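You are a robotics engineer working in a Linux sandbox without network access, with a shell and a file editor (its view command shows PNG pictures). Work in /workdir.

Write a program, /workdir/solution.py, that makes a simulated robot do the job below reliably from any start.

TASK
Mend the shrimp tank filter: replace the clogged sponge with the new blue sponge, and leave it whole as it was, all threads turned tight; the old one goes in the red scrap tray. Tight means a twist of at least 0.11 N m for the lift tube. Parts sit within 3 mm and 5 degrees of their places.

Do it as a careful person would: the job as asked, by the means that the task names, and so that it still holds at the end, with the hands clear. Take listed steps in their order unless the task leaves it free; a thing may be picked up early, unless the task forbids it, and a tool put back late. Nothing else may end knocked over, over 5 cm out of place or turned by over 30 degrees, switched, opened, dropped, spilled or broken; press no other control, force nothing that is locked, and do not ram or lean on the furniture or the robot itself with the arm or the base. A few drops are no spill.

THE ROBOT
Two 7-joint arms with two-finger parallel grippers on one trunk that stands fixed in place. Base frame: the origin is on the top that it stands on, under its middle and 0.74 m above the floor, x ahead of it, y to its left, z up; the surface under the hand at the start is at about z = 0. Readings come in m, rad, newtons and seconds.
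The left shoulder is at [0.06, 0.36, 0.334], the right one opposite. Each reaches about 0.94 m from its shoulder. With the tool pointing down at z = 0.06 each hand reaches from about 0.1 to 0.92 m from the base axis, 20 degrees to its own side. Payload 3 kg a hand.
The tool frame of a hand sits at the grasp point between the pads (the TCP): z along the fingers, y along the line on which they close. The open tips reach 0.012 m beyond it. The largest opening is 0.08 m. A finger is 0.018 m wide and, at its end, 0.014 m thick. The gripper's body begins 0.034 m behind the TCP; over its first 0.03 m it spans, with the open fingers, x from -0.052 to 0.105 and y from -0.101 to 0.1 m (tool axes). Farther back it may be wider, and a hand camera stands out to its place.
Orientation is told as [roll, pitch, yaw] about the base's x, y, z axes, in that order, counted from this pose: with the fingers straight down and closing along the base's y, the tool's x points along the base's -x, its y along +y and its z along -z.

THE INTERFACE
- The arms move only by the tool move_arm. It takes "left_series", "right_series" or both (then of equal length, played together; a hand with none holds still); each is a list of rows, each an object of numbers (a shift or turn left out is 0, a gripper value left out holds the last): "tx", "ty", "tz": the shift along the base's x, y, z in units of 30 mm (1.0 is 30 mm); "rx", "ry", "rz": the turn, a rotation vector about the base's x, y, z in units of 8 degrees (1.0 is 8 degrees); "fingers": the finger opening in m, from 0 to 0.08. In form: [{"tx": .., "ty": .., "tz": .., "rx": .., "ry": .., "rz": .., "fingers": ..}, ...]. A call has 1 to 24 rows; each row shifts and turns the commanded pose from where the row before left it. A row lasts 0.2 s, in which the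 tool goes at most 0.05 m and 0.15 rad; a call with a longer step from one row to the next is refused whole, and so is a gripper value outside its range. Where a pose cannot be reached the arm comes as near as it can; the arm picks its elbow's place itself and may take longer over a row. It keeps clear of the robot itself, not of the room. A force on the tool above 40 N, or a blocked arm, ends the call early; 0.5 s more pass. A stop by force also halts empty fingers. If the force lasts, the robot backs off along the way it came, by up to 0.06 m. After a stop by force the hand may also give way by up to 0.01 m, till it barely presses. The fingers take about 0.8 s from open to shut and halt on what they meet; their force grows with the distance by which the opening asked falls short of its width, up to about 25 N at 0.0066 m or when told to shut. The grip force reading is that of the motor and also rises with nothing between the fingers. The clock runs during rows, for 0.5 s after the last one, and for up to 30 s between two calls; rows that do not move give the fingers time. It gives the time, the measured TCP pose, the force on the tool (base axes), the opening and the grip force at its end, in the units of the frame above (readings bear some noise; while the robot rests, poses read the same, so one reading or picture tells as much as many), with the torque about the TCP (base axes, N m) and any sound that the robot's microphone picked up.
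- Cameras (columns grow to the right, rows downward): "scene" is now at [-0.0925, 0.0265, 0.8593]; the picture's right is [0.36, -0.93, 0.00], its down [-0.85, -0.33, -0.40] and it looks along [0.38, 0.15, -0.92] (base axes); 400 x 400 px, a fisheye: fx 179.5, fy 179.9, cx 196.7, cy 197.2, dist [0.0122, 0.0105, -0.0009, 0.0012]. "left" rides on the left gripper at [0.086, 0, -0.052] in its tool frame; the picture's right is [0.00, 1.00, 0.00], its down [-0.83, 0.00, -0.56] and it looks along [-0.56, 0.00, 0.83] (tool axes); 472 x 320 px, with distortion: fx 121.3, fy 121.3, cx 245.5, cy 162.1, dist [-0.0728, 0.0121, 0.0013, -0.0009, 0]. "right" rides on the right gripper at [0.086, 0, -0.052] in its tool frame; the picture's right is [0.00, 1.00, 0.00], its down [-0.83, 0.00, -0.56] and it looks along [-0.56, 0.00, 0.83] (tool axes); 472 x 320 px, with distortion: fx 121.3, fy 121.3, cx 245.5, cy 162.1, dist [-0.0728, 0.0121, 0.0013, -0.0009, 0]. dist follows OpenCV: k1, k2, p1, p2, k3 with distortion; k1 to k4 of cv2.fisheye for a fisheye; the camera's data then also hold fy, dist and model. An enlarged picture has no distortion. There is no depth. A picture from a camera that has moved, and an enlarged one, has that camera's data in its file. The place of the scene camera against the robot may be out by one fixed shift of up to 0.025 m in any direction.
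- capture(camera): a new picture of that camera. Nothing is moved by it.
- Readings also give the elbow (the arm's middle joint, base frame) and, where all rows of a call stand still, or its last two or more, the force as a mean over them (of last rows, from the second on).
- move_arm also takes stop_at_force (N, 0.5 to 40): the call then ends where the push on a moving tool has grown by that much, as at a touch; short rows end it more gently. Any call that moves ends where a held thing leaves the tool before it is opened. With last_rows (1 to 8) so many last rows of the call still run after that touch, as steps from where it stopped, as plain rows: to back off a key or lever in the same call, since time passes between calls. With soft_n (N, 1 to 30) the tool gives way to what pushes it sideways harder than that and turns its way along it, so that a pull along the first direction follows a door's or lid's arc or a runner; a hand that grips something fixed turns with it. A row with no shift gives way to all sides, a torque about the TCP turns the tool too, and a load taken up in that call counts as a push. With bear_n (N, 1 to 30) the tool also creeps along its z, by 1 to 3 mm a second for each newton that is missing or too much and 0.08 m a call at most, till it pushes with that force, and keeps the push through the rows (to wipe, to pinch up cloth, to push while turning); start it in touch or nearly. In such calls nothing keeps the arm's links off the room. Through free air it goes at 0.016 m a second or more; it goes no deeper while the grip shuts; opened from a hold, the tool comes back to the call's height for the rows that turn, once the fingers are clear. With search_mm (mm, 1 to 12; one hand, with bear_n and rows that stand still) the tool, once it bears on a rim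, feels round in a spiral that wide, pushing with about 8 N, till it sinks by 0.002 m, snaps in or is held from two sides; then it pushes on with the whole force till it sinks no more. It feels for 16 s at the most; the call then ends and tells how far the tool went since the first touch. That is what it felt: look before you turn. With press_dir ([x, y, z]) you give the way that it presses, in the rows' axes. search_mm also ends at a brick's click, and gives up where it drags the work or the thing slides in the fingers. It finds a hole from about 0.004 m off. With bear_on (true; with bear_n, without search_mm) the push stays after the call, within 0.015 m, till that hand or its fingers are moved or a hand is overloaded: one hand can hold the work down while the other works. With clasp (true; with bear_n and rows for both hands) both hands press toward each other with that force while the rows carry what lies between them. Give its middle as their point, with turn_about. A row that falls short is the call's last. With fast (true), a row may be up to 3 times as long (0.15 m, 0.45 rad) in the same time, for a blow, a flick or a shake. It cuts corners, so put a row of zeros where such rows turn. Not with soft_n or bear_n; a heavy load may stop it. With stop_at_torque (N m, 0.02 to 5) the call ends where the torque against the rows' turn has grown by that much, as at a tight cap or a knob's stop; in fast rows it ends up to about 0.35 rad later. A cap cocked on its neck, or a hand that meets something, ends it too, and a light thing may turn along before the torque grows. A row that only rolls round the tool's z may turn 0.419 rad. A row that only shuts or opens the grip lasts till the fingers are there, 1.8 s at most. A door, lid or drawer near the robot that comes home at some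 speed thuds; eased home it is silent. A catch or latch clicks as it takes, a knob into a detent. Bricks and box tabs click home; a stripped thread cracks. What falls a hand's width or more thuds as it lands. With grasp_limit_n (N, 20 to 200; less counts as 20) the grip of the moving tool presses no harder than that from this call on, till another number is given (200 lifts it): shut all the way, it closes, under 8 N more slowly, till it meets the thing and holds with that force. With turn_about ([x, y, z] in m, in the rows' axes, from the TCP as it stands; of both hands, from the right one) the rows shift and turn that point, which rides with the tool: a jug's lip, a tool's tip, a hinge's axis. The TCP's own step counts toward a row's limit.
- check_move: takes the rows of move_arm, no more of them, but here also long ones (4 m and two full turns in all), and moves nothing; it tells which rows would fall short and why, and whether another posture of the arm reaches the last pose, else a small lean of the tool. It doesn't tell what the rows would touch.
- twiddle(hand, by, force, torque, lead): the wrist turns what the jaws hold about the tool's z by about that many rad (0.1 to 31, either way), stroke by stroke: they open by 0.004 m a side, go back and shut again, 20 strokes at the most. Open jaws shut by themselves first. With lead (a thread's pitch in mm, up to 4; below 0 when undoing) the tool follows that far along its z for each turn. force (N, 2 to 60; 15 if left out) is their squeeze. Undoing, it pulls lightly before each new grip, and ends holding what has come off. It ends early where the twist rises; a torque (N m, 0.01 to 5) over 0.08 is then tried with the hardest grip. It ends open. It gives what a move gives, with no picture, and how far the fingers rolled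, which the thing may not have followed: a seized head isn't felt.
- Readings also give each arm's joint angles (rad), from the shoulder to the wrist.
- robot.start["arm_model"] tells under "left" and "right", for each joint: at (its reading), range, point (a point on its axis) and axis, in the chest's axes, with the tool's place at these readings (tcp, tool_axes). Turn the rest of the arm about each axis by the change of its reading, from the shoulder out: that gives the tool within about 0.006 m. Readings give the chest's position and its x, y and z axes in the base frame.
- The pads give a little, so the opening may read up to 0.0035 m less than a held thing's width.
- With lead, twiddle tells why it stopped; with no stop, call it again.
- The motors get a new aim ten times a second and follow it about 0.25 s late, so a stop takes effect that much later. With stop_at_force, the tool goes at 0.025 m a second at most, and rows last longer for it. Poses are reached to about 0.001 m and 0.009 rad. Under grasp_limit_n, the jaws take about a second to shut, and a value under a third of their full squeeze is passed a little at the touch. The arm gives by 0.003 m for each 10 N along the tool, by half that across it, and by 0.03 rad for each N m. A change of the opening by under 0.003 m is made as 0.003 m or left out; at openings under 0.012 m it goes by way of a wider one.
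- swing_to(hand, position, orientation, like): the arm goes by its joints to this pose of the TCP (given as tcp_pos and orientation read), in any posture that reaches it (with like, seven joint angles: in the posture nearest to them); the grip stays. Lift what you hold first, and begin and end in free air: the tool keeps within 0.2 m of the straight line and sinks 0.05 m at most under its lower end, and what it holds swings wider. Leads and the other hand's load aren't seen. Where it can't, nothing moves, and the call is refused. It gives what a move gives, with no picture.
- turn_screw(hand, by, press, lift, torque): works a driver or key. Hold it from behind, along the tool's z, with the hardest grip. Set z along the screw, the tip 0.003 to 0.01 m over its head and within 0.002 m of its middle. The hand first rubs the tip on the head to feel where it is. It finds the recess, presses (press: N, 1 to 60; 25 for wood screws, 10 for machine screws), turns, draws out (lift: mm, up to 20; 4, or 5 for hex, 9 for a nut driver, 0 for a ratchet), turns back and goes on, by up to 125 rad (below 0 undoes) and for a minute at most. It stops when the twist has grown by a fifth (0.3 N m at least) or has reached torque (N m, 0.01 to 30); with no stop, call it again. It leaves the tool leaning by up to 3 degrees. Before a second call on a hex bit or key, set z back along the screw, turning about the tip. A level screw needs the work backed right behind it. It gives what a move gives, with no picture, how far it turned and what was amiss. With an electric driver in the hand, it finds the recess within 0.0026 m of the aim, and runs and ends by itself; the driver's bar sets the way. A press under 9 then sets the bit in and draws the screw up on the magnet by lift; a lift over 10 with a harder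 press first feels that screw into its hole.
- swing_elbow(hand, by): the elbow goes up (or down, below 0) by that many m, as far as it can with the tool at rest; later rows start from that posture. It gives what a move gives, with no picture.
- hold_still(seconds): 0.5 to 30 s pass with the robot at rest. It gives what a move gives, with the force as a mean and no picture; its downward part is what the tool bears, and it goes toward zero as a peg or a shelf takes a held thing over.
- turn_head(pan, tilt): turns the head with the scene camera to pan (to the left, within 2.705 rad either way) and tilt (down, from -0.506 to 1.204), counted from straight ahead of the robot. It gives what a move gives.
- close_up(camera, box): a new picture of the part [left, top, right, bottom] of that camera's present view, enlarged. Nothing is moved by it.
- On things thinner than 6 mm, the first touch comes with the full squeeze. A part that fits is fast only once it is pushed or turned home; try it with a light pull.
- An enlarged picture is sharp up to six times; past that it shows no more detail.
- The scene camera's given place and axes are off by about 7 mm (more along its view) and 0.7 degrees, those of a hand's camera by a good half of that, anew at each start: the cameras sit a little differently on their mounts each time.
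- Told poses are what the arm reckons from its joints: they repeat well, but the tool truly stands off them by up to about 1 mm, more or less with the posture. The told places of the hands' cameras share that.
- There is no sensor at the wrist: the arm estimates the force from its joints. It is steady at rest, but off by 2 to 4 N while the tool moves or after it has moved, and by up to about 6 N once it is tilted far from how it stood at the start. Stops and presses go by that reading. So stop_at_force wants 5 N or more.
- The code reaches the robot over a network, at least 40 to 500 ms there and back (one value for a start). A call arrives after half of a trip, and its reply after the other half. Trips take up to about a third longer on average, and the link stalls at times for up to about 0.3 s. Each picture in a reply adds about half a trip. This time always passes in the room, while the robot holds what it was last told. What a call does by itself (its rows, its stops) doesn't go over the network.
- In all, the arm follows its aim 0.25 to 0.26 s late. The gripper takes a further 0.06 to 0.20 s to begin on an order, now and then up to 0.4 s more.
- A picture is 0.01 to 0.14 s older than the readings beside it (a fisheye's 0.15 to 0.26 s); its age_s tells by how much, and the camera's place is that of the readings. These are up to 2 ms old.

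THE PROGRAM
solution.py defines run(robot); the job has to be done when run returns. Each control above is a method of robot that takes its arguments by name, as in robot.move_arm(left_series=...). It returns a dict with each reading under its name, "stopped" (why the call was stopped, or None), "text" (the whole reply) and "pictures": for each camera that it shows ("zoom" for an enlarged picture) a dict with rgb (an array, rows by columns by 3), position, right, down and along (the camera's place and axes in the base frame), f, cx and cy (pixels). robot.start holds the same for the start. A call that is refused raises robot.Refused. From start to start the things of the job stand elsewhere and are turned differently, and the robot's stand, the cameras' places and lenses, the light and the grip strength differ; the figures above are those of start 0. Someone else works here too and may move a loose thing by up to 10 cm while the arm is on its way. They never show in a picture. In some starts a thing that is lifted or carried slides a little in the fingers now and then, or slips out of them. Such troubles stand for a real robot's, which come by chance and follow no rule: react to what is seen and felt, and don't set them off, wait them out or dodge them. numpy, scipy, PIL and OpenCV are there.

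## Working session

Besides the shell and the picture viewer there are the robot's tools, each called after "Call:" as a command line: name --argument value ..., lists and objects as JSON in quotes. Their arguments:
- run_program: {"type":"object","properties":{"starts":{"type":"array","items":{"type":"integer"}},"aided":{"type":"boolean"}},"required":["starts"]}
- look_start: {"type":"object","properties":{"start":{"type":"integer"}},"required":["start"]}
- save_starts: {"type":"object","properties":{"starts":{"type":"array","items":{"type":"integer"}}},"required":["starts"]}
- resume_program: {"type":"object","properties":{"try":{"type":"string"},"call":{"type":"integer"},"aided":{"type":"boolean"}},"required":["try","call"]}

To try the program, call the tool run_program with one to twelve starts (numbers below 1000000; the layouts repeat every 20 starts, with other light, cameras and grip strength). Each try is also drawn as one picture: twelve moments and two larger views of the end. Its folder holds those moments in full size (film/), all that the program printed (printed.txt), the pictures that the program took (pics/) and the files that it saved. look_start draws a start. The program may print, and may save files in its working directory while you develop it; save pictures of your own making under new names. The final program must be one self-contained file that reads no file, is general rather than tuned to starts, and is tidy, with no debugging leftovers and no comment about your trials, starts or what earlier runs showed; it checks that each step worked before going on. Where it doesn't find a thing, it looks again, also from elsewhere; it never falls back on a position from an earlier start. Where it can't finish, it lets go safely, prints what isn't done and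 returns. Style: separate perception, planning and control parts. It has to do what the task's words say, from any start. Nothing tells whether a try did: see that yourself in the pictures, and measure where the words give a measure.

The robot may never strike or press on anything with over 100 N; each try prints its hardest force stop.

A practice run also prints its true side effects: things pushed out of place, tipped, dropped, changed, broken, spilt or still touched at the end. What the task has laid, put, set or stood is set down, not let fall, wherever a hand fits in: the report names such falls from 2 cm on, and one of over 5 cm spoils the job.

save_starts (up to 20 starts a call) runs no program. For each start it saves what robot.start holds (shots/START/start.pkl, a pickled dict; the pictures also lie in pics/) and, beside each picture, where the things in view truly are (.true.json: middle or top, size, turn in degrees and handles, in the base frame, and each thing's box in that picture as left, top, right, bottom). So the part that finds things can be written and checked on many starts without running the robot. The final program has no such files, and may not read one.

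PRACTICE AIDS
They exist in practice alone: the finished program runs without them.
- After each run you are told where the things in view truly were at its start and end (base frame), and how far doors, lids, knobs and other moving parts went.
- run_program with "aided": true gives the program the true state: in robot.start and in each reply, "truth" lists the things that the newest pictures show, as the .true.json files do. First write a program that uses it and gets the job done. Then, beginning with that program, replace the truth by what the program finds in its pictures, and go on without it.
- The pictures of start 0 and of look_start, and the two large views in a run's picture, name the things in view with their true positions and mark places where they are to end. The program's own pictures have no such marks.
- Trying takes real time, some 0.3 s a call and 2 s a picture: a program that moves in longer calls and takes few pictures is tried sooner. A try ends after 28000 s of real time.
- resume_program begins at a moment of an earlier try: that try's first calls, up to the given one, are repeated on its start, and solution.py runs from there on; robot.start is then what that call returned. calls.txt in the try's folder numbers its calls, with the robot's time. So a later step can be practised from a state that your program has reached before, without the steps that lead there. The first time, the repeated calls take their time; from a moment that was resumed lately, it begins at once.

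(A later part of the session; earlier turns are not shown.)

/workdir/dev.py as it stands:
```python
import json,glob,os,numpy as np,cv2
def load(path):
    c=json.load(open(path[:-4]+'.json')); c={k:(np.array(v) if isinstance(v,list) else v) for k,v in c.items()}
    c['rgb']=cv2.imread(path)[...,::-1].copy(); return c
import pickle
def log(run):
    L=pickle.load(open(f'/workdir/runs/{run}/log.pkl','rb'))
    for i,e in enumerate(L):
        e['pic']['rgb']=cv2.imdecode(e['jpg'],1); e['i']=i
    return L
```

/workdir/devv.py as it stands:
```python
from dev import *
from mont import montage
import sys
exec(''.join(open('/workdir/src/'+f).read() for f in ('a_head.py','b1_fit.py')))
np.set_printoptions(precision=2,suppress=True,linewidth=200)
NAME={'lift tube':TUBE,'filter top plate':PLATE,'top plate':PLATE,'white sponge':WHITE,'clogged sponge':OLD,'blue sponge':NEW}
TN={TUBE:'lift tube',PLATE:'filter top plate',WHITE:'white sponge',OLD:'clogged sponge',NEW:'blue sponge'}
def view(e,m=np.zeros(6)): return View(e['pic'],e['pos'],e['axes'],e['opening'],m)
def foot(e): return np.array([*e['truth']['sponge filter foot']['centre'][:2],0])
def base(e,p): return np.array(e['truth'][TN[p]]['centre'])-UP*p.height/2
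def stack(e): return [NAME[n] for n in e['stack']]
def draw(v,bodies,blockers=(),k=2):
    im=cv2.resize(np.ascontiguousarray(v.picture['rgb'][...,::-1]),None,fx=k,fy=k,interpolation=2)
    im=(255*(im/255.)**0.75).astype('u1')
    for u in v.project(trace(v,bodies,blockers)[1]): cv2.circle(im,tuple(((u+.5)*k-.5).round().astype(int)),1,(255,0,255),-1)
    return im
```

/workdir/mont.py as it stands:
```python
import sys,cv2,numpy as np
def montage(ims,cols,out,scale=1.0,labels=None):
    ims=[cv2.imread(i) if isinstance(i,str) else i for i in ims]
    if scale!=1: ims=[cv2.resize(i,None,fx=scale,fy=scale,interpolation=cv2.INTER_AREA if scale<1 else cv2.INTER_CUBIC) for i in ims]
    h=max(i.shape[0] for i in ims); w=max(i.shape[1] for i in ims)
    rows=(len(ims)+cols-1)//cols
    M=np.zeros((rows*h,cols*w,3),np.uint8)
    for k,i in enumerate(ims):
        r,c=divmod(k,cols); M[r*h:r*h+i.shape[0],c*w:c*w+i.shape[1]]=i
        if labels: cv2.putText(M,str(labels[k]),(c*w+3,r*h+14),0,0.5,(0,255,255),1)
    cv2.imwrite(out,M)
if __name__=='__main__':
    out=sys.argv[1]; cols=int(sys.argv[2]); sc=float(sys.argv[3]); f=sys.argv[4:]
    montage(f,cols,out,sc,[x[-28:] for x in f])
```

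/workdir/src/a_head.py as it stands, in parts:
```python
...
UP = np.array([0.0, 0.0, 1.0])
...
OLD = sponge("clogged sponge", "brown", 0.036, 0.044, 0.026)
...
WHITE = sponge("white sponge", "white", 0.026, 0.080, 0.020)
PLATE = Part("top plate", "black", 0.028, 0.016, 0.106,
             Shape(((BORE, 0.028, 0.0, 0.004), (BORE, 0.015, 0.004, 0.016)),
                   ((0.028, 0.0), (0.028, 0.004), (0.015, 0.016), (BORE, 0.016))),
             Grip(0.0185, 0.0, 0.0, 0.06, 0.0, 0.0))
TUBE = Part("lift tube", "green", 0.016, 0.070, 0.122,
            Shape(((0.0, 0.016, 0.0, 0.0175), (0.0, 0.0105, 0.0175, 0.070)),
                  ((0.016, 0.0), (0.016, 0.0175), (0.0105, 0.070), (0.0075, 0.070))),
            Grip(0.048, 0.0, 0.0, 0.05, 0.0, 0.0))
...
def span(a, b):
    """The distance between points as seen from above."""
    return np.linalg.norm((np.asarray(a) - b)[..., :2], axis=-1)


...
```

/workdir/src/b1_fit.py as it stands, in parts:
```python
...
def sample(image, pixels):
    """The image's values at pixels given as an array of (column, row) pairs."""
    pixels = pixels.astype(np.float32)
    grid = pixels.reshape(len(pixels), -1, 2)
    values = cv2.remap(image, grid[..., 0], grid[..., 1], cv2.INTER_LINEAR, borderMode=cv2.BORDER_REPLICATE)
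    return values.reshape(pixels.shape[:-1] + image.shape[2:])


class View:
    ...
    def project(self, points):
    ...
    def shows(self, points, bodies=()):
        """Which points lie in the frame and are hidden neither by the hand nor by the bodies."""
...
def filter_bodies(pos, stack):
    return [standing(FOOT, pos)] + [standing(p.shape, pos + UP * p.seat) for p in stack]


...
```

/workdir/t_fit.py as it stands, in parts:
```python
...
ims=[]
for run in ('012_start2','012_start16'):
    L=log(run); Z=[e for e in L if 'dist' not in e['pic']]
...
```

Call:
run_program --starts '[20,21,22,23,24,25,26,27,28,29]' --aided true

```text
start 20: the program ran to its end; ended at 12 s after 12 calls; force stops 0; side effects: none; picture: runs/013_start20/film.png
truly, at the start (base frame, m): sponge filter foot middle [0.201, 0.237, 0.068], turned 25.0 degrees; filter stone basket middle [0.201, 0.237, 0.032], turned 25.0 degrees; blue sponge middle [0.133, 0.1, 0.018], turned 23.0 degrees; white sponge middle [0.201, 0.237, 0.093], turned 25.0 degrees; filter top plate middle [0.201, 0.237, 0.114], turned 25.0 degrees; lift tube middle [0.201, 0.237, 0.157], turned 25.0 degrees; clogged sponge middle [0.201, 0.237, 0.062], turned 25.0 degrees; filter scrap top [0.315, 0.014, 0.004], turned -9.0 degrees; sponge filter leaflet middle [0.329, 0.453, 0.133], turned -43.0 degrees; red scrap tray middle [0.315, 0.014, 0.015], turned -9.0 degrees
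truly, at the end (base frame, m): sponge filter foot middle [0.201, 0.237, 0.068], turned 25.0 degrees; filter stone basket middle [0.201, 0.237, 0.032], turned 25.0 degrees; blue sponge middle [0.133, 0.1, 0.018], turned 23.0 degrees; white sponge middle [0.201, 0.237, 0.093], turned 25.0 degrees; filter top plate middle [0.201, 0.237, 0.114], turned 25.0 degrees; lift tube middle [0.201, 0.237, 0.157], turned 25.0 degrees; clogged sponge middle [0.201, 0.237, 0.062], turned 25.0 degrees; filter scrap top [0.315, 0.014, 0.004], turned -9.0 degrees; red scrap tray middle [0.315, 0.014, 0.015], turned -9.0 degrees
None None 10.4 [0.84, -0.037, 0.318, 1.998, 0.105, 1.422, 0.339]

start 21: the program ran to its end; ended at 12 s after 12 calls; force stops 0; side effects: none; picture: runs/013_start21/film.png
truly, at the start (base frame, m): sponge filter foot middle [0.251, 0.137, 0.068], turned -27.0 degrees; filter stone basket middle [0.251, 0.137, 0.032], turned -27.0 degrees; blue sponge middle [0.431, 0.164, 0.018], turned 122.0 degrees; white sponge middle [0.251, 0.137, 0.093], turned -27.0 degrees; filter top plate middle [0.251, 0.137, 0.114], turned -27.0 degrees; lift tube middle [0.251, 0.137, 0.157], turned -27.0 degrees; clogged sponge middle [0.251, 0.137, 0.062], turned -27.0 degrees; filter scrap top [0.411, -0.089, 0.004], turned -163.0 degrees; sponge filter leaflet middle [0.489, 0.331, 0.133], turned -47.0 degrees; red scrap tray middle [0.411, -0.089, 0.015], turned -163.0 degrees
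truly, at the end (base frame, m): sponge filter foot middle [0.251, 0.137, 0.068], turned -27.0 degrees; filter stone basket middle [0.251, 0.137, 0.032], turned -27.0 degrees; blue sponge middle [0.431, 0.164, 0.018], turned 122.0 degrees; white sponge middle [0.251, 0.137, 0.093], turned -27.0 degrees; filter top plate middle [0.251, 0.137, 0.114], turned -27.0 degrees; lift tube middle [0.251, 0.137, 0.157], turned -27.0 degrees; clogged sponge middle [0.251, 0.137, 0.062], turned -27.0 degrees; filter scrap top [0.411, -0.089, 0.004], turned -163.0 degrees; sponge filter leaflet middle [0.489, 0.331, 0.133], turned -47.0 degrees; red scrap tray middle [0.411, -0.089, 0.015], turned -163.0 degrees
None None 10.6 [0.775, -0.04, 0.38, 2.004, 0.108, 1.419, 0.344]

start 22: the program ran to its end; ended at 12 s after 12 calls; force stops 0; side effects: none; picture: runs/013_start22/film.png
truly, at the start (base frame, m): sponge filter foot middle [0.234, 0.142, 0.068], turned -55.0 degrees; filter stone basket middle [0.234, 0.142, 0.032], turned -55.0 degrees; blue sponge middle [0.373, 0.008, 0.018], turned 37.0 degrees; white sponge middle [0.234, 0.142, 0.093], turned -55.0 degrees; filter top plate middle [0.234, 0.142, 0.114], turned -55.0 degrees; lift tube middle [0.234, 0.142, 0.157], turned -55.0 degrees; clogged sponge middle [0.234, 0.142, 0.062], turned -55.0 degrees; filter scrap top [0.517, -0.101, 0.004], turned -53.0 degrees; sponge filter leaflet middle [0.458, 0.272, 0.133], turned -38.0 degrees; red scrap tray middle [0.517, -0.101, 0.015], turned -53.0 degrees
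truly, at the end (base frame, m): sponge filter foot middle [0.234, 0.142, 0.068], turned -55.0 degrees; filter stone basket middle [0.234, 0.142, 0.032], turned -55.0 degrees; blue sponge middle [0.373, 0.008, 0.018], turned 37.0 degrees; white sponge middle [0.234, 0.142, 0.093], turned -55.0 degrees; filter top plate middle [0.234, 0.142, 0.114], turned -55.0 degrees; lift tube middle [0.234, 0.142, 0.157], turned -55.0 degrees; clogged sponge middle [0.234, 0.142, 0.062], turned -55.0 degrees; filter scrap top [0.517, -0.101, 0.004], turned -53.0 degrees; sponge filter leaflet middle [0.458, 0.272, 0.133], turned -38.0 degrees
None None 10.5 [0.791, -0.04, 0.365, 2.002, 0.11, 1.419, 0.335]

start 23: the program ran to its end; ended at 11 s after 12 calls; force stops 0; side effects: none; picture: runs/013_start23/film.png
truly, at the start (base frame, m): sponge filter foot middle [0.347, 0.3, 0.068], turned -76.0 degrees; filter stone basket middle [0.347, 0.3, 0.032], turned -76.0 degrees; blue sponge middle [0.194, 0.241, 0.018], turned -136.0 degrees; white sponge middle [0.347, 0.3, 0.093], turned -76.0 degrees; filter top plate middle [0.347, 0.3, 0.114], turned -76.0 degrees; lift tube middle [0.347, 0.3, 0.157], turned -76.0 degrees; clogged sponge middle [0.347, 0.3, 0.062], turned -76.0 degrees; filter scrap top [0.364, 0.056, 0.004], turned 11.0 degrees; sponge filter leaflet middle [0.441, 0.497, 0.133], turned -45.0 degrees; red scrap tray middle [0.364, 0.056, 0.015], turned 11.0 degrees
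truly, at the end (base frame, m): sponge filter foot middle [0.347, 0.3, 0.068], turned -76.0 degrees; filter stone basket middle [0.347, 0.3, 0.032], turned -76.0 degrees; blue sponge middle [0.194, 0.241, 0.018], turned -136.0 degrees; white sponge middle [0.347, 0.3, 0.093], turned -76.0 degrees; filter top plate middle [0.347, 0.3, 0.114], turned -76.0 degrees; lift tube middle [0.347, 0.3, 0.157], turned -76.0 degrees; clogged sponge middle [0.347, 0.3, 0.062], turned -76.0 degrees; filter scrap top [0.364, 0.056, 0.004], turned 11.0 degrees; red scrap tray middle [0.364, 0.056, 0.015], turned 11.0 degrees
None None 10.3 [0.29, -0.051, 0.855, 1.997, 0.131, 1.428, 0.319]

start 24: the program ran to its end; ended at 15 s after 12 calls; force stops 0; side effects: none; picture: runs/013_start24/film.png
truly, at the start (base frame, m): sponge filter foot middle [0.293, 0.216, 0.068], turned -38.0 degrees; filter stone basket middle [0.293, 0.216, 0.032], turned -38.0 degrees; blue sponge middle [0.533, 0.074, 0.018], turned -41.0 degrees; white sponge middle [0.293, 0.216, 0.093], turned -38.0 degrees; filter top plate middle [0.293, 0.216, 0.114], turned -38.0 degrees; lift tube middle [0.293, 0.216, 0.157], turned -38.0 degrees; clogged sponge middle [0.293, 0.216, 0.062], turned -38.0 degrees; filter scrap top [0.6, -0.061, 0.004], turned -61.0 degrees; sponge filter leaflet middle [0.52, 0.353, 0.133], turned -42.0 degrees; red scrap tray middle [0.6, -0.061, 0.015], turned -61.0 degrees
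truly, at the end (base frame, m): sponge filter foot middle [0.293, 0.216, 0.068], turned -38.0 degrees; filter stone basket middle [0.293, 0.216, 0.032], turned -38.0 degrees; blue sponge middle [0.533, 0.074, 0.018], turned -41.0 degrees; white sponge middle [0.293, 0.216, 0.093], turned -38.0 degrees; filter top plate middle [0.293, 0.216, 0.114], turned -38.0 degrees; lift tube middle [0.293, 0.216, 0.157], turned -38.0 degrees; clogged sponge middle [0.293, 0.216, 0.062], turned -38.0 degrees; filter scrap top [0.6, -0.061, 0.004], turned -61.0 degrees
None None 12.9 [0.759, -0.033, 0.398, 1.993, 0.106, 1.426, 0.339]

start 25: the program ran to its end; ended at 15 s after 12 calls; force stops 0; side effects: none; picture: runs/013_start25/film.png
truly, at the start (base frame, m): sponge filter foot middle [0.2, 0.238, 0.068], turned -34.0 degrees; filter stone basket middle [0.2, 0.238, 0.032], turned -34.0 degrees; blue sponge middle [0.178, 0.043, 0.018], turned -34.0 degrees; white sponge middle [0.2, 0.238, 0.093], turned -34.0 degrees; filter top plate middle [0.2, 0.238, 0.114], turned -34.0 degrees; lift tube middle [0.2, 0.238, 0.157], turned -34.0 degrees; clogged sponge middle [0.2, 0.238, 0.062], turned -34.0 degrees; filter scrap top [0.44, -0.03, 0.004], turned -46.0 degrees; sponge filter leaflet middle [0.34, 0.402, 0.133], turned -36.0 degrees; red scrap tray middle [0.44, -0.03, 0.015], turned -46.0 degrees
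truly, at the end (base frame, m): sponge filter foot middle [0.2, 0.238, 0.068], turned -34.0 degrees; filter stone basket middle [0.2, 0.238, 0.032], turned -34.0 degrees; blue sponge middle [0.178, 0.043, 0.018], turned -34.0 degrees; white sponge middle [0.2, 0.238, 0.093], turned -34.0 degrees; filter top plate middle [0.2, 0.238, 0.114], turned -34.0 degrees; lift tube middle [0.2, 0.238, 0.157], turned -34.0 degrees; clogged sponge middle [0.2, 0.238, 0.062], turned -34.0 degrees; filter scrap top [0.44, -0.03, 0.004], turned -46.0 degrees; sponge filter leaflet middle [0.34, 0.402, 0.133], turned -36.0 degrees; red scrap tray middle [0.44, -0.03, 0.015], turned -46.0 degrees
None None 12.6 [0.827, -0.038, 0.328, 2.0, 0.108, 1.419, 0.34]

start 26: the program ran to its end; ended at 12 s after 12 calls; force stops 0; side effects: none; picture: runs/013_start26/film.png
truly, at the start (base frame, m): sponge filter foot middle [0.17, 0.21, 0.068], turned 22.0 degrees; filter stone basket middle [0.17, 0.21, 0.032], turned 22.0 degrees; blue sponge middle [0.266, 0.066, 0.018], turned 84.0 degrees; white sponge middle [0.17, 0.21, 0.093], turned 22.0 degrees; filter top plate middle [0.17, 0.21, 0.114], turned 22.0 degrees; lift tube middle [0.17, 0.21, 0.157], turned 22.0 degrees; clogged sponge middle [0.17, 0.21, 0.062], turned 22.0 degrees; filter scrap top [0.41, -0.043, 0.004], turned -46.0 degrees; sponge filter leaflet middle [0.262, 0.446, 0.133], turned -56.0 degrees; red scrap tray middle [0.41, -0.043, 0.015], turned -46.0 degrees
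truly, at the end (base frame, m): sponge filter foot middle [0.17, 0.21, 0.068], turned 22.0 degrees; filter stone basket middle [0.17, 0.21, 0.032], turned 22.0 degrees; blue sponge middle [0.266, 0.066, 0.018], turned 84.0 degrees; white sponge middle [0.17, 0.21, 0.093], turned 22.0 degrees; filter top plate middle [0.17, 0.21, 0.114], turned 22.0 degrees; lift tube middle [0.17, 0.21, 0.157], turned 22.0 degrees; clogged sponge middle [0.17, 0.21, 0.062], turned 22.0 degrees; filter scrap top [0.41, -0.043, 0.004], turned -46.0 degrees; red scrap tray middle [0.41, -0.043, 0.015], turned -46.0 degrees; sponge filter leaflet middle [0.262, 0.446, 0.133], turned -56.0 degrees
None None 11.2 [0.833, -0.04, 0.321, 2.005, 0.108, 1.417, 0.339]

start 27: the program ran to its end; ended at 14 s after 12 calls; force stops 0; side effects: none; picture: runs/013_start27/film.png
truly, at the start (base frame, m): sponge filter foot middle [0.303, 0.168, 0.068], turned -113.0 degrees; filter stone basket middle [0.303, 0.168, 0.032], turned -113.0 degrees; blue sponge middle [0.252, -0.001, 0.018], turned -67.0 degrees; white sponge middle [0.303, 0.168, 0.093], turned -113.0 degrees; filter top plate middle [0.303, 0.168, 0.114], turned -113.0 degrees; lift tube middle [0.303, 0.168, 0.157], turned -113.0 degrees; clogged sponge middle [0.303, 0.168, 0.062], turned -113.0 degrees; filter scrap top [0.522, -0.07, 0.004], turned -39.0 degrees; sponge filter leaflet middle [0.416, 0.407, 0.133], turned -30.0 degrees; red scrap tray middle [0.522, -0.07, 0.015], turned -39.0 degrees
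truly, at the end (base frame, m): sponge filter foot middle [0.303, 0.168, 0.068], turned -113.0 degrees; filter stone basket middle [0.303, 0.168, 0.032], turned -113.0 degrees; blue sponge middle [0.252, -0.001, 0.018], turned -67.0 degrees; white sponge middle [0.303, 0.168, 0.093], turned -113.0 degrees; filter top plate middle [0.303, 0.168, 0.114], turned -113.0 degrees; lift tube middle [0.303, 0.168, 0.157], turned -113.0 degrees; clogged sponge middle [0.303, 0.168, 0.062], turned -113.0 degrees; filter scrap top [0.522, -0.07, 0.004], turned -39.0 degrees; sponge filter leaflet middle [0.416, 0.407, 0.133], turned -30.0 degrees
None None 12.2 [0.749, -0.037, 0.408, 1.997, 0.106, 1.422, 0.34]

start 28: the program ran to its end; ended at 12 s after 12 calls; force stops 0; side effects: none; picture: runs/013_start28/film.png
truly, at the start (base frame, m): sponge filter foot middle [0.219, 0.206, 0.068], turned 11.0 degrees; filter stone basket middle [0.219, 0.206, 0.032], turned 11.0 degrees; blue sponge middle [0.467, 0.112, 0.018], turned -144.0 degrees; white sponge middle [0.219, 0.206, 0.093], turned 11.0 degrees; filter top plate middle [0.219, 0.206, 0.114], turned 11.0 degrees; lift tube middle [0.219, 0.206, 0.157], turned 11.0 degrees; clogged sponge middle [0.219, 0.206, 0.062], turned 11.0 degrees; filter scrap top [0.616, 0.135, 0.004], turned -40.0 degrees; sponge filter leaflet middle [0.405, 0.493, 0.133], turned -50.0 degrees; red scrap tray middle [0.616, 0.135, 0.015], turned -40.0 degrees
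truly, at the end (base frame, m): sponge filter foot middle [0.219, 0.206, 0.068], turned 11.0 degrees; filter stone basket middle [0.219, 0.206, 0.032], turned 11.0 degrees; blue sponge middle [0.467, 0.112, 0.018], turned -144.0 degrees; white sponge middle [0.219, 0.206, 0.093], turned 11.0 degrees; filter top plate middle [0.219, 0.206, 0.114], turned 11.0 degrees; lift tube middle [0.219, 0.206, 0.157], turned 11.0 degrees; clogged sponge middle [0.219, 0.206, 0.062], turned 11.0 degrees; filter scrap top [0.616, 0.135, 0.004], turned -40.0 degrees
None None 11.4 [0.775, -0.037, 0.38, 2.0, 0.108, 1.421, 0.339]

start 29: the program ran to its end; ended at 14 s after 12 calls; force stops 0; side effects: none; picture: runs/013_start29/film.png
truly, at the start (base frame, m): sponge filter foot middle [0.262, 0.288, 0.068], turned -70.0 degrees; filter stone basket middle [0.262, 0.288, 0.032], turned -70.0 degrees; blue sponge middle [0.344, 0.126, 0.018], turned 167.0 degrees; white sponge middle [0.262, 0.288, 0.093], turned -70.0 degrees; filter top plate middle [0.262, 0.288, 0.114], turned -70.0 degrees; lift tube middle [0.262, 0.288, 0.157], turned -70.0 degrees; clogged sponge middle [0.262, 0.288, 0.062], turned -70.0 degrees; filter scrap top [0.374, -0.089, 0.004], turned 54.0 degrees; sponge filter leaflet middle [0.437, 0.411, 0.133], turned -50.0 degrees; red scrap tray middle [0.374, -0.089, 0.015], turned 54.0 degrees
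truly, at the end (base frame, m): sponge filter foot middle [0.262, 0.288, 0.068], turned -70.0 degrees; filter stone basket middle [0.262, 0.288, 0.032], turned -70.0 degrees; blue sponge middle [0.344, 0.126, 0.018], turned 167.0 degrees; white sponge middle [0.262, 0.288, 0.093], turned -70.0 degrees; filter top plate middle [0.262, 0.288, 0.114], turned -70.0 degrees; lift tube middle [0.262, 0.288, 0.157], turned -70.0 degrees; clogged sponge middle [0.262, 0.288, 0.062], turned -70.0 degrees; filter scrap top [0.374, -0.089, 0.004], turned 54.0 degrees; red scrap tray middle [0.374, -0.089, 0.015], turned 54.0 degrees
None None 12.0 [0.766, -0.035, 0.393, 1.998, 0.103, 1.421, 0.344]
```

Call:
run_program --starts '[30,31,32,33,34,35,36,37,38,39]' --aided true

```text
start 30: the program ran to its end; ended at 14 s after 12 calls; force stops 0; side effects: none; picture: runs/014_start30/film.png
truly, at the start (base frame, m): sponge filter foot middle [0.291, 0.142, 0.068], turned -5.0 degrees; filter stone basket middle [0.291, 0.142, 0.032], turned -5.0 degrees; blue sponge middle [0.441, 0.052, 0.018], turned 44.0 degrees; white sponge middle [0.291, 0.142, 0.093], turned -5.0 degrees; filter top plate middle [0.291, 0.142, 0.114], turned -5.0 degrees; lift tube middle [0.291, 0.142, 0.157], turned -5.0 degrees; clogged sponge middle [0.291, 0.142, 0.062], turned -5.0 degrees; filter scrap top [0.422, -0.125, 0.004], turned -73.0 degrees; sponge filter leaflet middle [0.409, 0.404, 0.133], turned -55.0 degrees; red scrap tray middle [0.422, -0.125, 0.015], turned -73.0 degrees
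truly, at the end (base frame, m): sponge filter foot middle [0.291, 0.142, 0.068], turned -5.0 degrees; filter stone basket middle [0.291, 0.142, 0.032], turned -5.0 degrees; blue sponge middle [0.441, 0.052, 0.018], turned 44.0 degrees; white sponge middle [0.291, 0.142, 0.093], turned -5.0 degrees; filter top plate middle [0.291, 0.142, 0.114], turned -5.0 degrees; lift tube middle [0.291, 0.142, 0.157], turned -5.0 degrees; clogged sponge middle [0.291, 0.142, 0.062], turned -5.0 degrees; filter scrap top [0.422, -0.125, 0.004], turned -73.0 degrees; sponge filter leaflet middle [0.409, 0.404, 0.133], turned -55.0 degrees
None None 12.2 [0.726, -0.035, 0.428, 1.997, 0.108, 1.424, 0.337]

start 31: the program ran to its end; ended at 13 s after 12 calls; force stops 0; side effects: none; picture: runs/014_start31/film.png
truly, at the start (base frame, m): sponge filter foot middle [0.251, 0.334, 0.068], turned -82.0 degrees; filter stone basket middle [0.251, 0.334, 0.032], turned -82.0 degrees; blue sponge middle [0.413, 0.115, 0.018], turned -44.0 degrees; white sponge middle [0.251, 0.334, 0.093], turned -82.0 degrees; filter top plate middle [0.251, 0.334, 0.114], turned -82.0 degrees; lift tube middle [0.251, 0.334, 0.157], turned -82.0 degrees; clogged sponge middle [0.251, 0.334, 0.062], turned -82.0 degrees; filter scrap top [0.392, -0.063, 0.004], turned 8.0 degrees; sponge filter leaflet middle [0.466, 0.429, 0.133], turned -49.0 degrees; red scrap tray middle [0.392, -0.063, 0.015], turned 8.0 degrees
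truly, at the end (base frame, m): sponge filter foot middle [0.251, 0.334, 0.068], turned -82.0 degrees; filter stone basket middle [0.251, 0.334, 0.032], turned -82.0 degrees; blue sponge middle [0.413, 0.115, 0.018], turned -44.0 degrees; white sponge middle [0.251, 0.334, 0.093], turned -82.0 degrees; filter top plate middle [0.251, 0.334, 0.114], turned -82.0 degrees; lift tube middle [0.251, 0.334, 0.157], turned -82.0 degrees; clogged sponge middle [0.251, 0.334, 0.062], turned -82.0 degrees; filter scrap top [0.392, -0.063, 0.004], turned 8.0 degrees; red scrap tray middle [0.392, -0.063, 0.015], turned 8.0 degrees
None None 11.3 [0.846, -0.035, 0.311, 1.998, 0.106, 1.424, 0.34]

start 32: the program ran to its end; ended at 11 s after 12 calls; force stops 0; side effects: none; picture: runs/014_start32/film.png
truly, at the start (base frame, m): sponge filter foot middle [0.338, 0.285, 0.068], turned -52.0 degrees; filter stone basket middle [0.338, 0.285, 0.032], turned -52.0 degrees; blue sponge middle [0.33, 0.056, 0.018], turned -66.0 degrees; white sponge middle [0.338, 0.285, 0.093], turned -52.0 degrees; filter top plate middle [0.338, 0.285, 0.114], turned -52.0 degrees; lift tube middle [0.338, 0.285, 0.157], turned -52.0 degrees; clogged sponge middle [0.338, 0.285, 0.062], turned -52.0 degrees; filter scrap top [0.556, 0.073, 0.004], turned -36.0 degrees; sponge filter leaflet middle [0.526, 0.392, 0.133], turned -46.0 degrees; red scrap tray middle [0.556, 0.073, 0.015], turned -36.0 degrees
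truly, at the end (base frame, m): sponge filter foot middle [0.338, 0.285, 0.068], turned -52.0 degrees; filter stone basket middle [0.338, 0.285, 0.032], turned -52.0 degrees; blue sponge middle [0.33, 0.056, 0.018], turned -66.0 degrees; white sponge middle [0.338, 0.285, 0.093], turned -52.0 degrees; filter top plate middle [0.338, 0.285, 0.114], turned -52.0 degrees; lift tube middle [0.338, 0.285, 0.157], turned -52.0 degrees; clogged sponge middle [0.338, 0.285, 0.062], turned -52.0 degrees; filter scrap top [0.556, 0.073, 0.004], turned -36.0 degrees
None None 10.5 [0.857, -0.037, 0.3, 2.002, 0.106, 1.419, 0.342]

start 33: the program ran to its end; ended at 13 s after 12 calls; force stops 0; side effects: none; picture: runs/014_start33/film.png
truly, at the start (base frame, m): sponge filter foot middle [0.125, 0.144, 0.068], turned -25.0 degrees; filter stone basket middle [0.125, 0.144, 0.032], turned -25.0 degrees; blue sponge middle [0.179, -0.027, 0.018], turned -87.0 degrees; white sponge middle [0.125, 0.144, 0.093], turned -25.0 degrees; filter top plate middle [0.125, 0.144, 0.114], turned -25.0 degrees; lift tube middle [0.125, 0.144, 0.157], turned -25.0 degrees; clogged sponge middle [0.125, 0.144, 0.062], turned -25.0 degrees; filter scrap top [0.41, 0.026, 0.004], turned 141.0 degrees; sponge filter leaflet middle [0.404, 0.312, 0.133], turned -46.0 degrees; red scrap tray middle [0.41, 0.026, 0.015], turned 141.0 degrees
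truly, at the end (base frame, m): sponge filter foot middle [0.125, 0.144, 0.068], turned -25.0 degrees; filter stone basket middle [0.125, 0.144, 0.032], turned -25.0 degrees; blue sponge middle [0.179, -0.027, 0.018], turned -87.0 degrees; white sponge middle [0.125, 0.144, 0.093], turned -25.0 degrees; filter top plate middle [0.125, 0.144, 0.114], turned -25.0 degrees; lift tube middle [0.125, 0.144, 0.157], turned -25.0 degrees; clogged sponge middle [0.125, 0.144, 0.062], turned -25.0 degrees; filter scrap top [0.41, 0.026, 0.004], turned 141.0 degrees; sponge filter leaflet middle [0.404, 0.312, 0.133], turned -46.0 degrees; red scrap tray middle [0.41, 0.026, 0.015], turned 141.0 degrees
None None 11.4 [0.761, -0.037, 0.396, 2.0, 0.11, 1.419, 0.344]

start 34: the program ran to its end; ended at 12 s after 12 calls; force stops 0; side effects: none; picture: runs/014_start34/film.png
truly, at the start (base frame, m): sponge filter foot middle [0.145, 0.167, 0.068], turned -63.0 degrees; blue sponge middle [0.398, 0.133, 0.018], turned -95.0 degrees; filter top plate middle [0.145, 0.167, 0.114], turned -63.0 degrees; lift tube middle [0.145, 0.167, 0.157], turned -63.0 degrees; filter scrap top [0.438, -0.059, 0.004], turned -48.0 degrees; sponge filter leaflet middle [0.434, 0.411, 0.133], turned -44.0 degrees; red scrap tray middle [0.438, -0.059, 0.015], turned -48.0 degrees
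truly, at the end (base frame, m): sponge filter foot middle [0.145, 0.167, 0.068], turned -63.0 degrees; filter stone basket middle [0.145, 0.167, 0.032], turned -63.0 degrees; blue sponge middle [0.398, 0.133, 0.018], turned -95.0 degrees; white sponge middle [0.145, 0.167, 0.093], turned -63.0 degrees; filter top plate middle [0.145, 0.167, 0.114], turned -63.0 degrees; lift tube middle [0.145, 0.167, 0.157], turned -63.0 degrees; clogged sponge middle [0.145, 0.167, 0.062], turned -63.0 degrees; filter scrap top [0.438, -0.059, 0.004], turned -48.0 degrees; red scrap tray middle [0.438, -0.059, 0.015], turned -48.0 degrees
None None 10.8 [0.791, -0.037, 0.367, 1.997, 0.106, 1.428, 0.344]

start 35: the program ran to its end; ended at 12 s after 12 calls; force stops 0; side effects: none; picture: runs/014_start35/film.png
truly, at the start (base frame, m): sponge filter foot middle [0.371, 0.3, 0.068], turned -90.0 degrees; filter stone basket middle [0.371, 0.3, 0.032], turned -90.0 degrees; blue sponge middle [0.233, 0.159, 0.018], turned 28.0 degrees; white sponge middle [0.371, 0.3, 0.093], turned -90.0 degrees; filter top plate middle [0.371, 0.3, 0.114], turned -90.0 degrees; lift tube middle [0.371, 0.3, 0.157], turned -90.0 degrees; clogged sponge middle [0.371, 0.3, 0.062], turned -90.0 degrees; filter scrap top [0.516, 0.166, 0.004], turned -26.0 degrees; sponge filter leaflet middle [0.475, 0.505, 0.133], turned -46.0 degrees; red scrap tray middle [0.516, 0.166, 0.015], turned -26.0 degrees
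truly, at the end (base frame, m): sponge filter foot middle [0.371, 0.3, 0.068], turned -90.0 degrees; filter stone basket middle [0.371, 0.3, 0.032], turned -90.0 degrees; blue sponge middle [0.233, 0.159, 0.018], turned 28.0 degrees; white sponge middle [0.371, 0.3, 0.093], turned -90.0 degrees; filter top plate middle [0.371, 0.3, 0.114], turned -90.0 degrees; lift tube middle [0.371, 0.3, 0.157], turned -90.0 degrees; clogged sponge middle [0.371, 0.3, 0.062], turned -90.0 degrees; filter scrap top [0.516, 0.166, 0.004], turned -26.0 degrees
None None 10.8 [0.803, -0.038, 0.354, 2.004, 0.106, 1.417, 0.337]

start 36: the program ran to its end; ended at 15 s after 12 calls; force stops 0; side effects: none; picture: runs/014_start36/film.png
truly, at the start (base frame, m): sponge filter foot middle [0.196, 0.266, 0.068], turned -75.0 degrees; filter stone basket middle [0.196, 0.266, 0.032], turned -75.0 degrees; blue sponge middle [0.258, 0.12, 0.018], turned 140.0 degrees; white sponge middle [0.196, 0.266, 0.093], turned -75.0 degrees; filter top plate middle [0.196, 0.266, 0.114], turned -75.0 degrees; lift tube middle [0.196, 0.266, 0.157], turned -75.0 degrees; clogged sponge middle [0.196, 0.266, 0.062], turned -75.0 degrees; filter scrap top [0.435, 0.015, 0.004], turned -28.0 degrees; sponge filter leaflet middle [0.371, 0.442, 0.133], turned -50.0 degrees; red scrap tray middle [0.435, 0.015, 0.015], turned -28.0 degrees
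truly, at the end (base frame, m): sponge filter foot middle [0.196, 0.266, 0.068], turned -75.0 degrees; filter stone basket middle [0.196, 0.266, 0.032], turned -75.0 degrees; blue sponge middle [0.258, 0.12, 0.018], turned 140.0 degrees; white sponge middle [0.196, 0.266, 0.093], turned -75.0 degrees; filter top plate middle [0.196, 0.266, 0.114], turned -75.0 degrees; lift tube middle [0.196, 0.266, 0.157], turned -75.0 degrees; clogged sponge middle [0.196, 0.266, 0.062], turned -75.0 degrees; filter scrap top [0.435, 0.015, 0.004], turned -28.0 degrees; red scrap tray middle [0.435, 0.015, 0.015], turned -28.0 degrees
None None 13.0 [0.264, -0.054, 0.883, 1.998, 0.133, 1.424, 0.318]

start 37: the program ran to its end; ended at 11 s after 12 calls; force stops 0; side effects: none; picture: runs/014_start37/film.png
truly, at the start (base frame, m): sponge filter foot middle [0.272, 0.189, 0.068], turned 13.0 degrees; filter stone basket middle [0.272, 0.189, 0.032], turned 13.0 degrees; blue sponge middle [0.327, -0.006, 0.018], turned 128.0 degrees; white sponge middle [0.272, 0.189, 0.093], turned 13.0 degrees; filter top plate middle [0.272, 0.189, 0.114], turned 13.0 degrees; lift tube middle [0.272, 0.189, 0.157], turned 13.0 degrees; clogged sponge middle [0.272, 0.189, 0.062], turned 13.0 degrees; filter scrap top [0.541, 0.192, 0.004], turned 40.0 degrees; sponge filter leaflet middle [0.393, 0.463, 0.133], turned -44.0 degrees; red scrap tray middle [0.541, 0.192, 0.015], turned 40.0 degrees
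truly, at the end (base frame, m): sponge filter foot middle [0.272, 0.189, 0.068], turned 13.0 degrees; filter stone basket middle [0.272, 0.189, 0.032], turned 13.0 degrees; blue sponge middle [0.327, -0.006, 0.018], turned 128.0 degrees; white sponge middle [0.272, 0.189, 0.093], turned 13.0 degrees; filter top plate middle [0.272, 0.189, 0.114], turned 13.0 degrees; lift tube middle [0.272, 0.189, 0.157], turned 13.0 degrees; clogged sponge middle [0.272, 0.189, 0.062], turned 13.0 degrees; filter scrap top [0.541, 0.192, 0.004], turned 40.0 degrees
None None 10.6 [0.82, -0.038, 0.335, 2.0, 0.105, 1.421, 0.344]

start 38: the program ran to its end; ended at 14 s after 12 calls; force stops 0; side effects: none; picture: runs/014_start38/film.png
truly, at the start (base frame, m): sponge filter foot middle [0.228, 0.222, 0.068], turned -20.0 degrees; filter stone basket middle [0.228, 0.222, 0.032], turned -20.0 degrees; blue sponge middle [0.419, 0.076, 0.018], turned 13.0 degrees; white sponge middle [0.228, 0.222, 0.093], turned -20.0 degrees; filter top plate middle [0.228, 0.222, 0.114], turned -20.0 degrees; lift tube middle [0.228, 0.222, 0.157], turned -20.0 degrees; clogged sponge middle [0.228, 0.222, 0.062], turned -20.0 degrees; filter scrap top [0.452, -0.106, 0.004], turned -30.0 degrees; sponge filter leaflet middle [0.476, 0.36, 0.133], turned -41.0 degrees; red scrap tray middle [0.452, -0.106, 0.015], turned -30.0 degrees
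truly, at the end (base frame, m): sponge filter foot middle [0.228, 0.222, 0.068], turned -20.0 degrees; filter stone basket middle [0.228, 0.222, 0.032], turned -20.0 degrees; blue sponge middle [0.419, 0.076, 0.018], turned 13.0 degrees; white sponge middle [0.228, 0.222, 0.093], turned -20.0 degrees; filter top plate middle [0.228, 0.222, 0.114], turned -20.0 degrees; lift tube middle [0.228, 0.222, 0.157], turned -20.0 degrees; clogged sponge middle [0.228, 0.222, 0.062], turned -20.0 degrees; filter scrap top [0.452, -0.106, 0.004], turned -30.0 degrees; sponge filter leaflet middle [0.476, 0.36, 0.133], turned -41.0 degrees
None None 11.8 [0.815, -0.035, 0.344, 1.997, 0.103, 1.422, 0.344]

start 39: the program ran to its end; ended at 13 s after 12 calls; force stops 0; side effects: none; picture: runs/014_start39/film.png
truly, at the start (base frame, m): sponge filter foot middle [0.199, 0.239, 0.068], turned -56.0 degrees; filter stone basket middle [0.199, 0.239, 0.032], turned -56.0 degrees; blue sponge middle [0.273, 0.007, 0.018], turned 40.0 degrees; white sponge middle [0.199, 0.239, 0.093], turned -56.0 degrees; filter top plate middle [0.199, 0.239, 0.114], turned -56.0 degrees; lift tube middle [0.199, 0.239, 0.157], turned -56.0 degrees; clogged sponge middle [0.199, 0.239, 0.062], turned -56.0 degrees; filter scrap top [0.467, 0.011, 0.004], turned 38.0 degrees; red scrap tray middle [0.467, 0.011, 0.015], turned 38.0 degrees; sponge filter leaflet middle [0.36, 0.368, 0.133], turned -46.0 degrees; water test box middle [0.142, 0.721, 0.05], turned -50.0 degrees
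truly, at the end (base frame, m): sponge filter foot middle [0.199, 0.239, 0.068], turned -56.0 degrees; filter stone basket middle [0.199, 0.239, 0.032], turned -56.0 degrees; blue sponge middle [0.273, 0.007, 0.018], turned 40.0 degrees; white sponge middle [0.199, 0.239, 0.093], turned -56.0 degrees; filter top plate middle [0.199, 0.239, 0.114], turned -56.0 degrees; lift tube middle [0.199, 0.239, 0.157], turned -56.0 degrees; clogged sponge middle [0.199, 0.239, 0.062], turned -56.0 degrees; filter scrap top [0.467, 0.011, 0.004], turned 38.0 degrees; sponge filter leaflet middle [0.36, 0.368, 0.133], turned -46.0 degrees; red scrap tray middle [0.467, 0.011, 0.015], turned 38.0 degrees
None None 11.3 [0.833, -0.033, 0.325, 1.995, 0.106, 1.426, 0.346]
```

```bash
cd /workdir; python3 - <<'E'
from devv import *
ims=[];lab=[]
for s in range(20,40):
    L=log('%s_start%d'%('013' if s<30 else '014',s)); ims+=[L[0]['pic']['rgb'][:280,60:420,::-1].copy()]; lab.append(s)
montage(ims,5,'v/a.png',1,lab)
E
```

```text
(no output)
```

View /workdir/v/a.png

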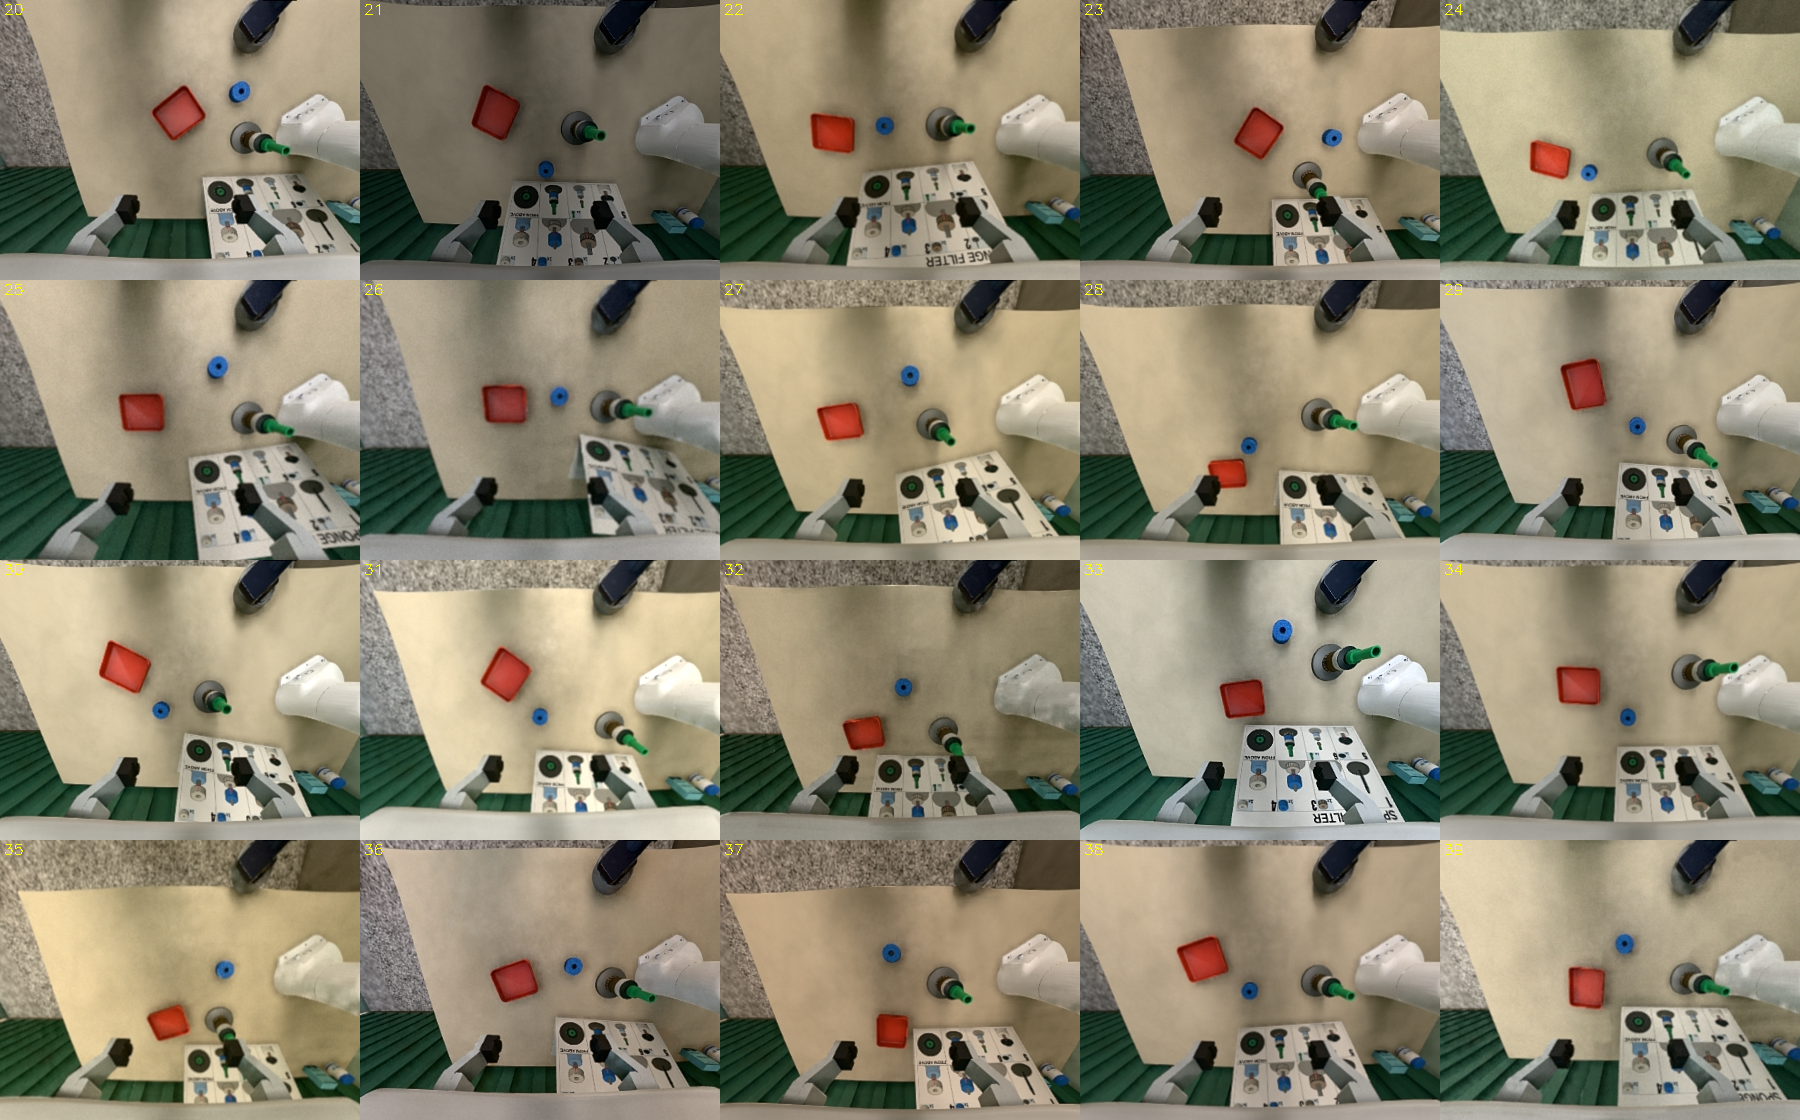

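```bash
cd /workdir && cat > t_col.py <<'E'
from devv import *
def tints(view, points):
    red, green, blue = np.moveaxis(np.log(sample(view.image, view.project(points)) + 4), -1, 0)
    return np.stack([red - green, blue - (red + green) / 2, (red + green + blue) / 3], -1)
X,Y=np.meshgrid(np.arange(0.1,0.6,.01),np.arange(-.3,.2,.01)); C=np.c_[X.ravel(),Y.ravel(),0*X.ravel()]; C=C[span(C,[.33,-.05,0])<.25]
acc={}
a=np.linspace(0,6.28,12,endpoint=False)
ring=lambda c,r,z:c*[1,1,0]+np.c_[r*np.cos(a),r*np.sin(a),z+0*a]
for run in ['%s_start%d'%('013' if s<30 else '014',s) for s in range(20,40)]+['012_start2','012_start16']:
    for e in log(run):
        if 'dist' not in e['pic']: continue
        v=view(e); ref=np.median(tints(v,C[v.shows(C)]),0); T=e['truth']
        def add(k,P,bl=()):
            P=P[v.shows(P,bl)]
            if len(P)>4: acc.setdefault(k,[]).append(np.median(tints(v,P)-ref,0))
        fb=filter_bodies(foot(e),stack(e))
        add('foot',ring(foot(e),.046,.012),fb[1:])
        add('tray',ring(np.array(T['red scrap tray']['centre']),.03,.004))
        for p in TN:
            if TN[p] not in e['fresh'] or e['held']==TN[p]: continue
            b=base(e,p)
            if p is TUBE: add(p.name,b+np.linspace(.01,.06,8)[:,None]*UP)
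            elif b[2]<.01: add(p.name,ring(b,.019,b[2]+(p.height if p is not PLATE else .004)))
            elif p in(WHITE,OLD): 
                d=(v.pos-b)*[1,1,0]; n=np.linalg.norm(d)
                if n>.1: add(p.name+' side',b+d/n*.028+np.linspace(.008,.018,6)[:,None]*UP)
for k,v in acc.items(): print('%-22s'%k,len(v),*[np.percentile(np.array(v)[:,i],[0,10,50,90,100]) for i in range(3)])
E
python3 t_col.py
```

```text
foot                   75 [-0.16 -0.11 -0.07 -0.06 -0.03] [0.01 0.09 0.13 0.17 0.2 ] [-1.14 -0.82 -0.59 -0.38 -0.28]
tray                   60 [0.14 0.81 1.04 1.19 1.27] [-1.2  -1.08 -0.67 -0.41 -0.23] [-2.22 -1.06 -0.66 -0.43 -0.24]
lift tube              59 [-1.89 -1.67 -1.38 -1.09 -0.62] [-0.06  0.01  0.19  0.31  0.38] [-1.68 -1.35 -1.03 -0.88 -0.76]
white sponge side      46 [-0.11 -0.08 -0.04 -0.03  0.01] [-0.07  0.04  0.09  0.12  0.18] [-0.82 -0.48 -0.23 -0.03  0.08]
clogged sponge side    47 [-0.02  0.05  0.17  0.22  0.26] [-1.3  -1.24 -0.82 -0.25  0.06] [-2.25 -1.8  -1.45 -1.02 -0.33]
blue sponge            63 [-1.32 -1.11 -0.95 -0.69 -0.55] [0.85 0.97 1.16 1.26 1.38] [-0.84 -0.76 -0.56 -0.4  -0.27]
top plate              10 [-0.87 -0.85 -0.23 -0.15 -0.11] [0.16 0.16 0.22 0.41 0.64] [-2.33 -2.04 -1.29 -0.94 -0.84]
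white sponge           3 [-0.06 -0.06 -0.06 -0.05 -0.05] [0.11 0.11 0.13 0.14 0.14] [-0.04  0.01  0.18  0.25  0.26]
clogged sponge         4 [0.12 0.13 0.16 0.18 0.18] [-0.54 -0.54 -0.51 -0.44 -0.42] [-1.07 -1.06 -0.93 -0.83 -0.82]
```

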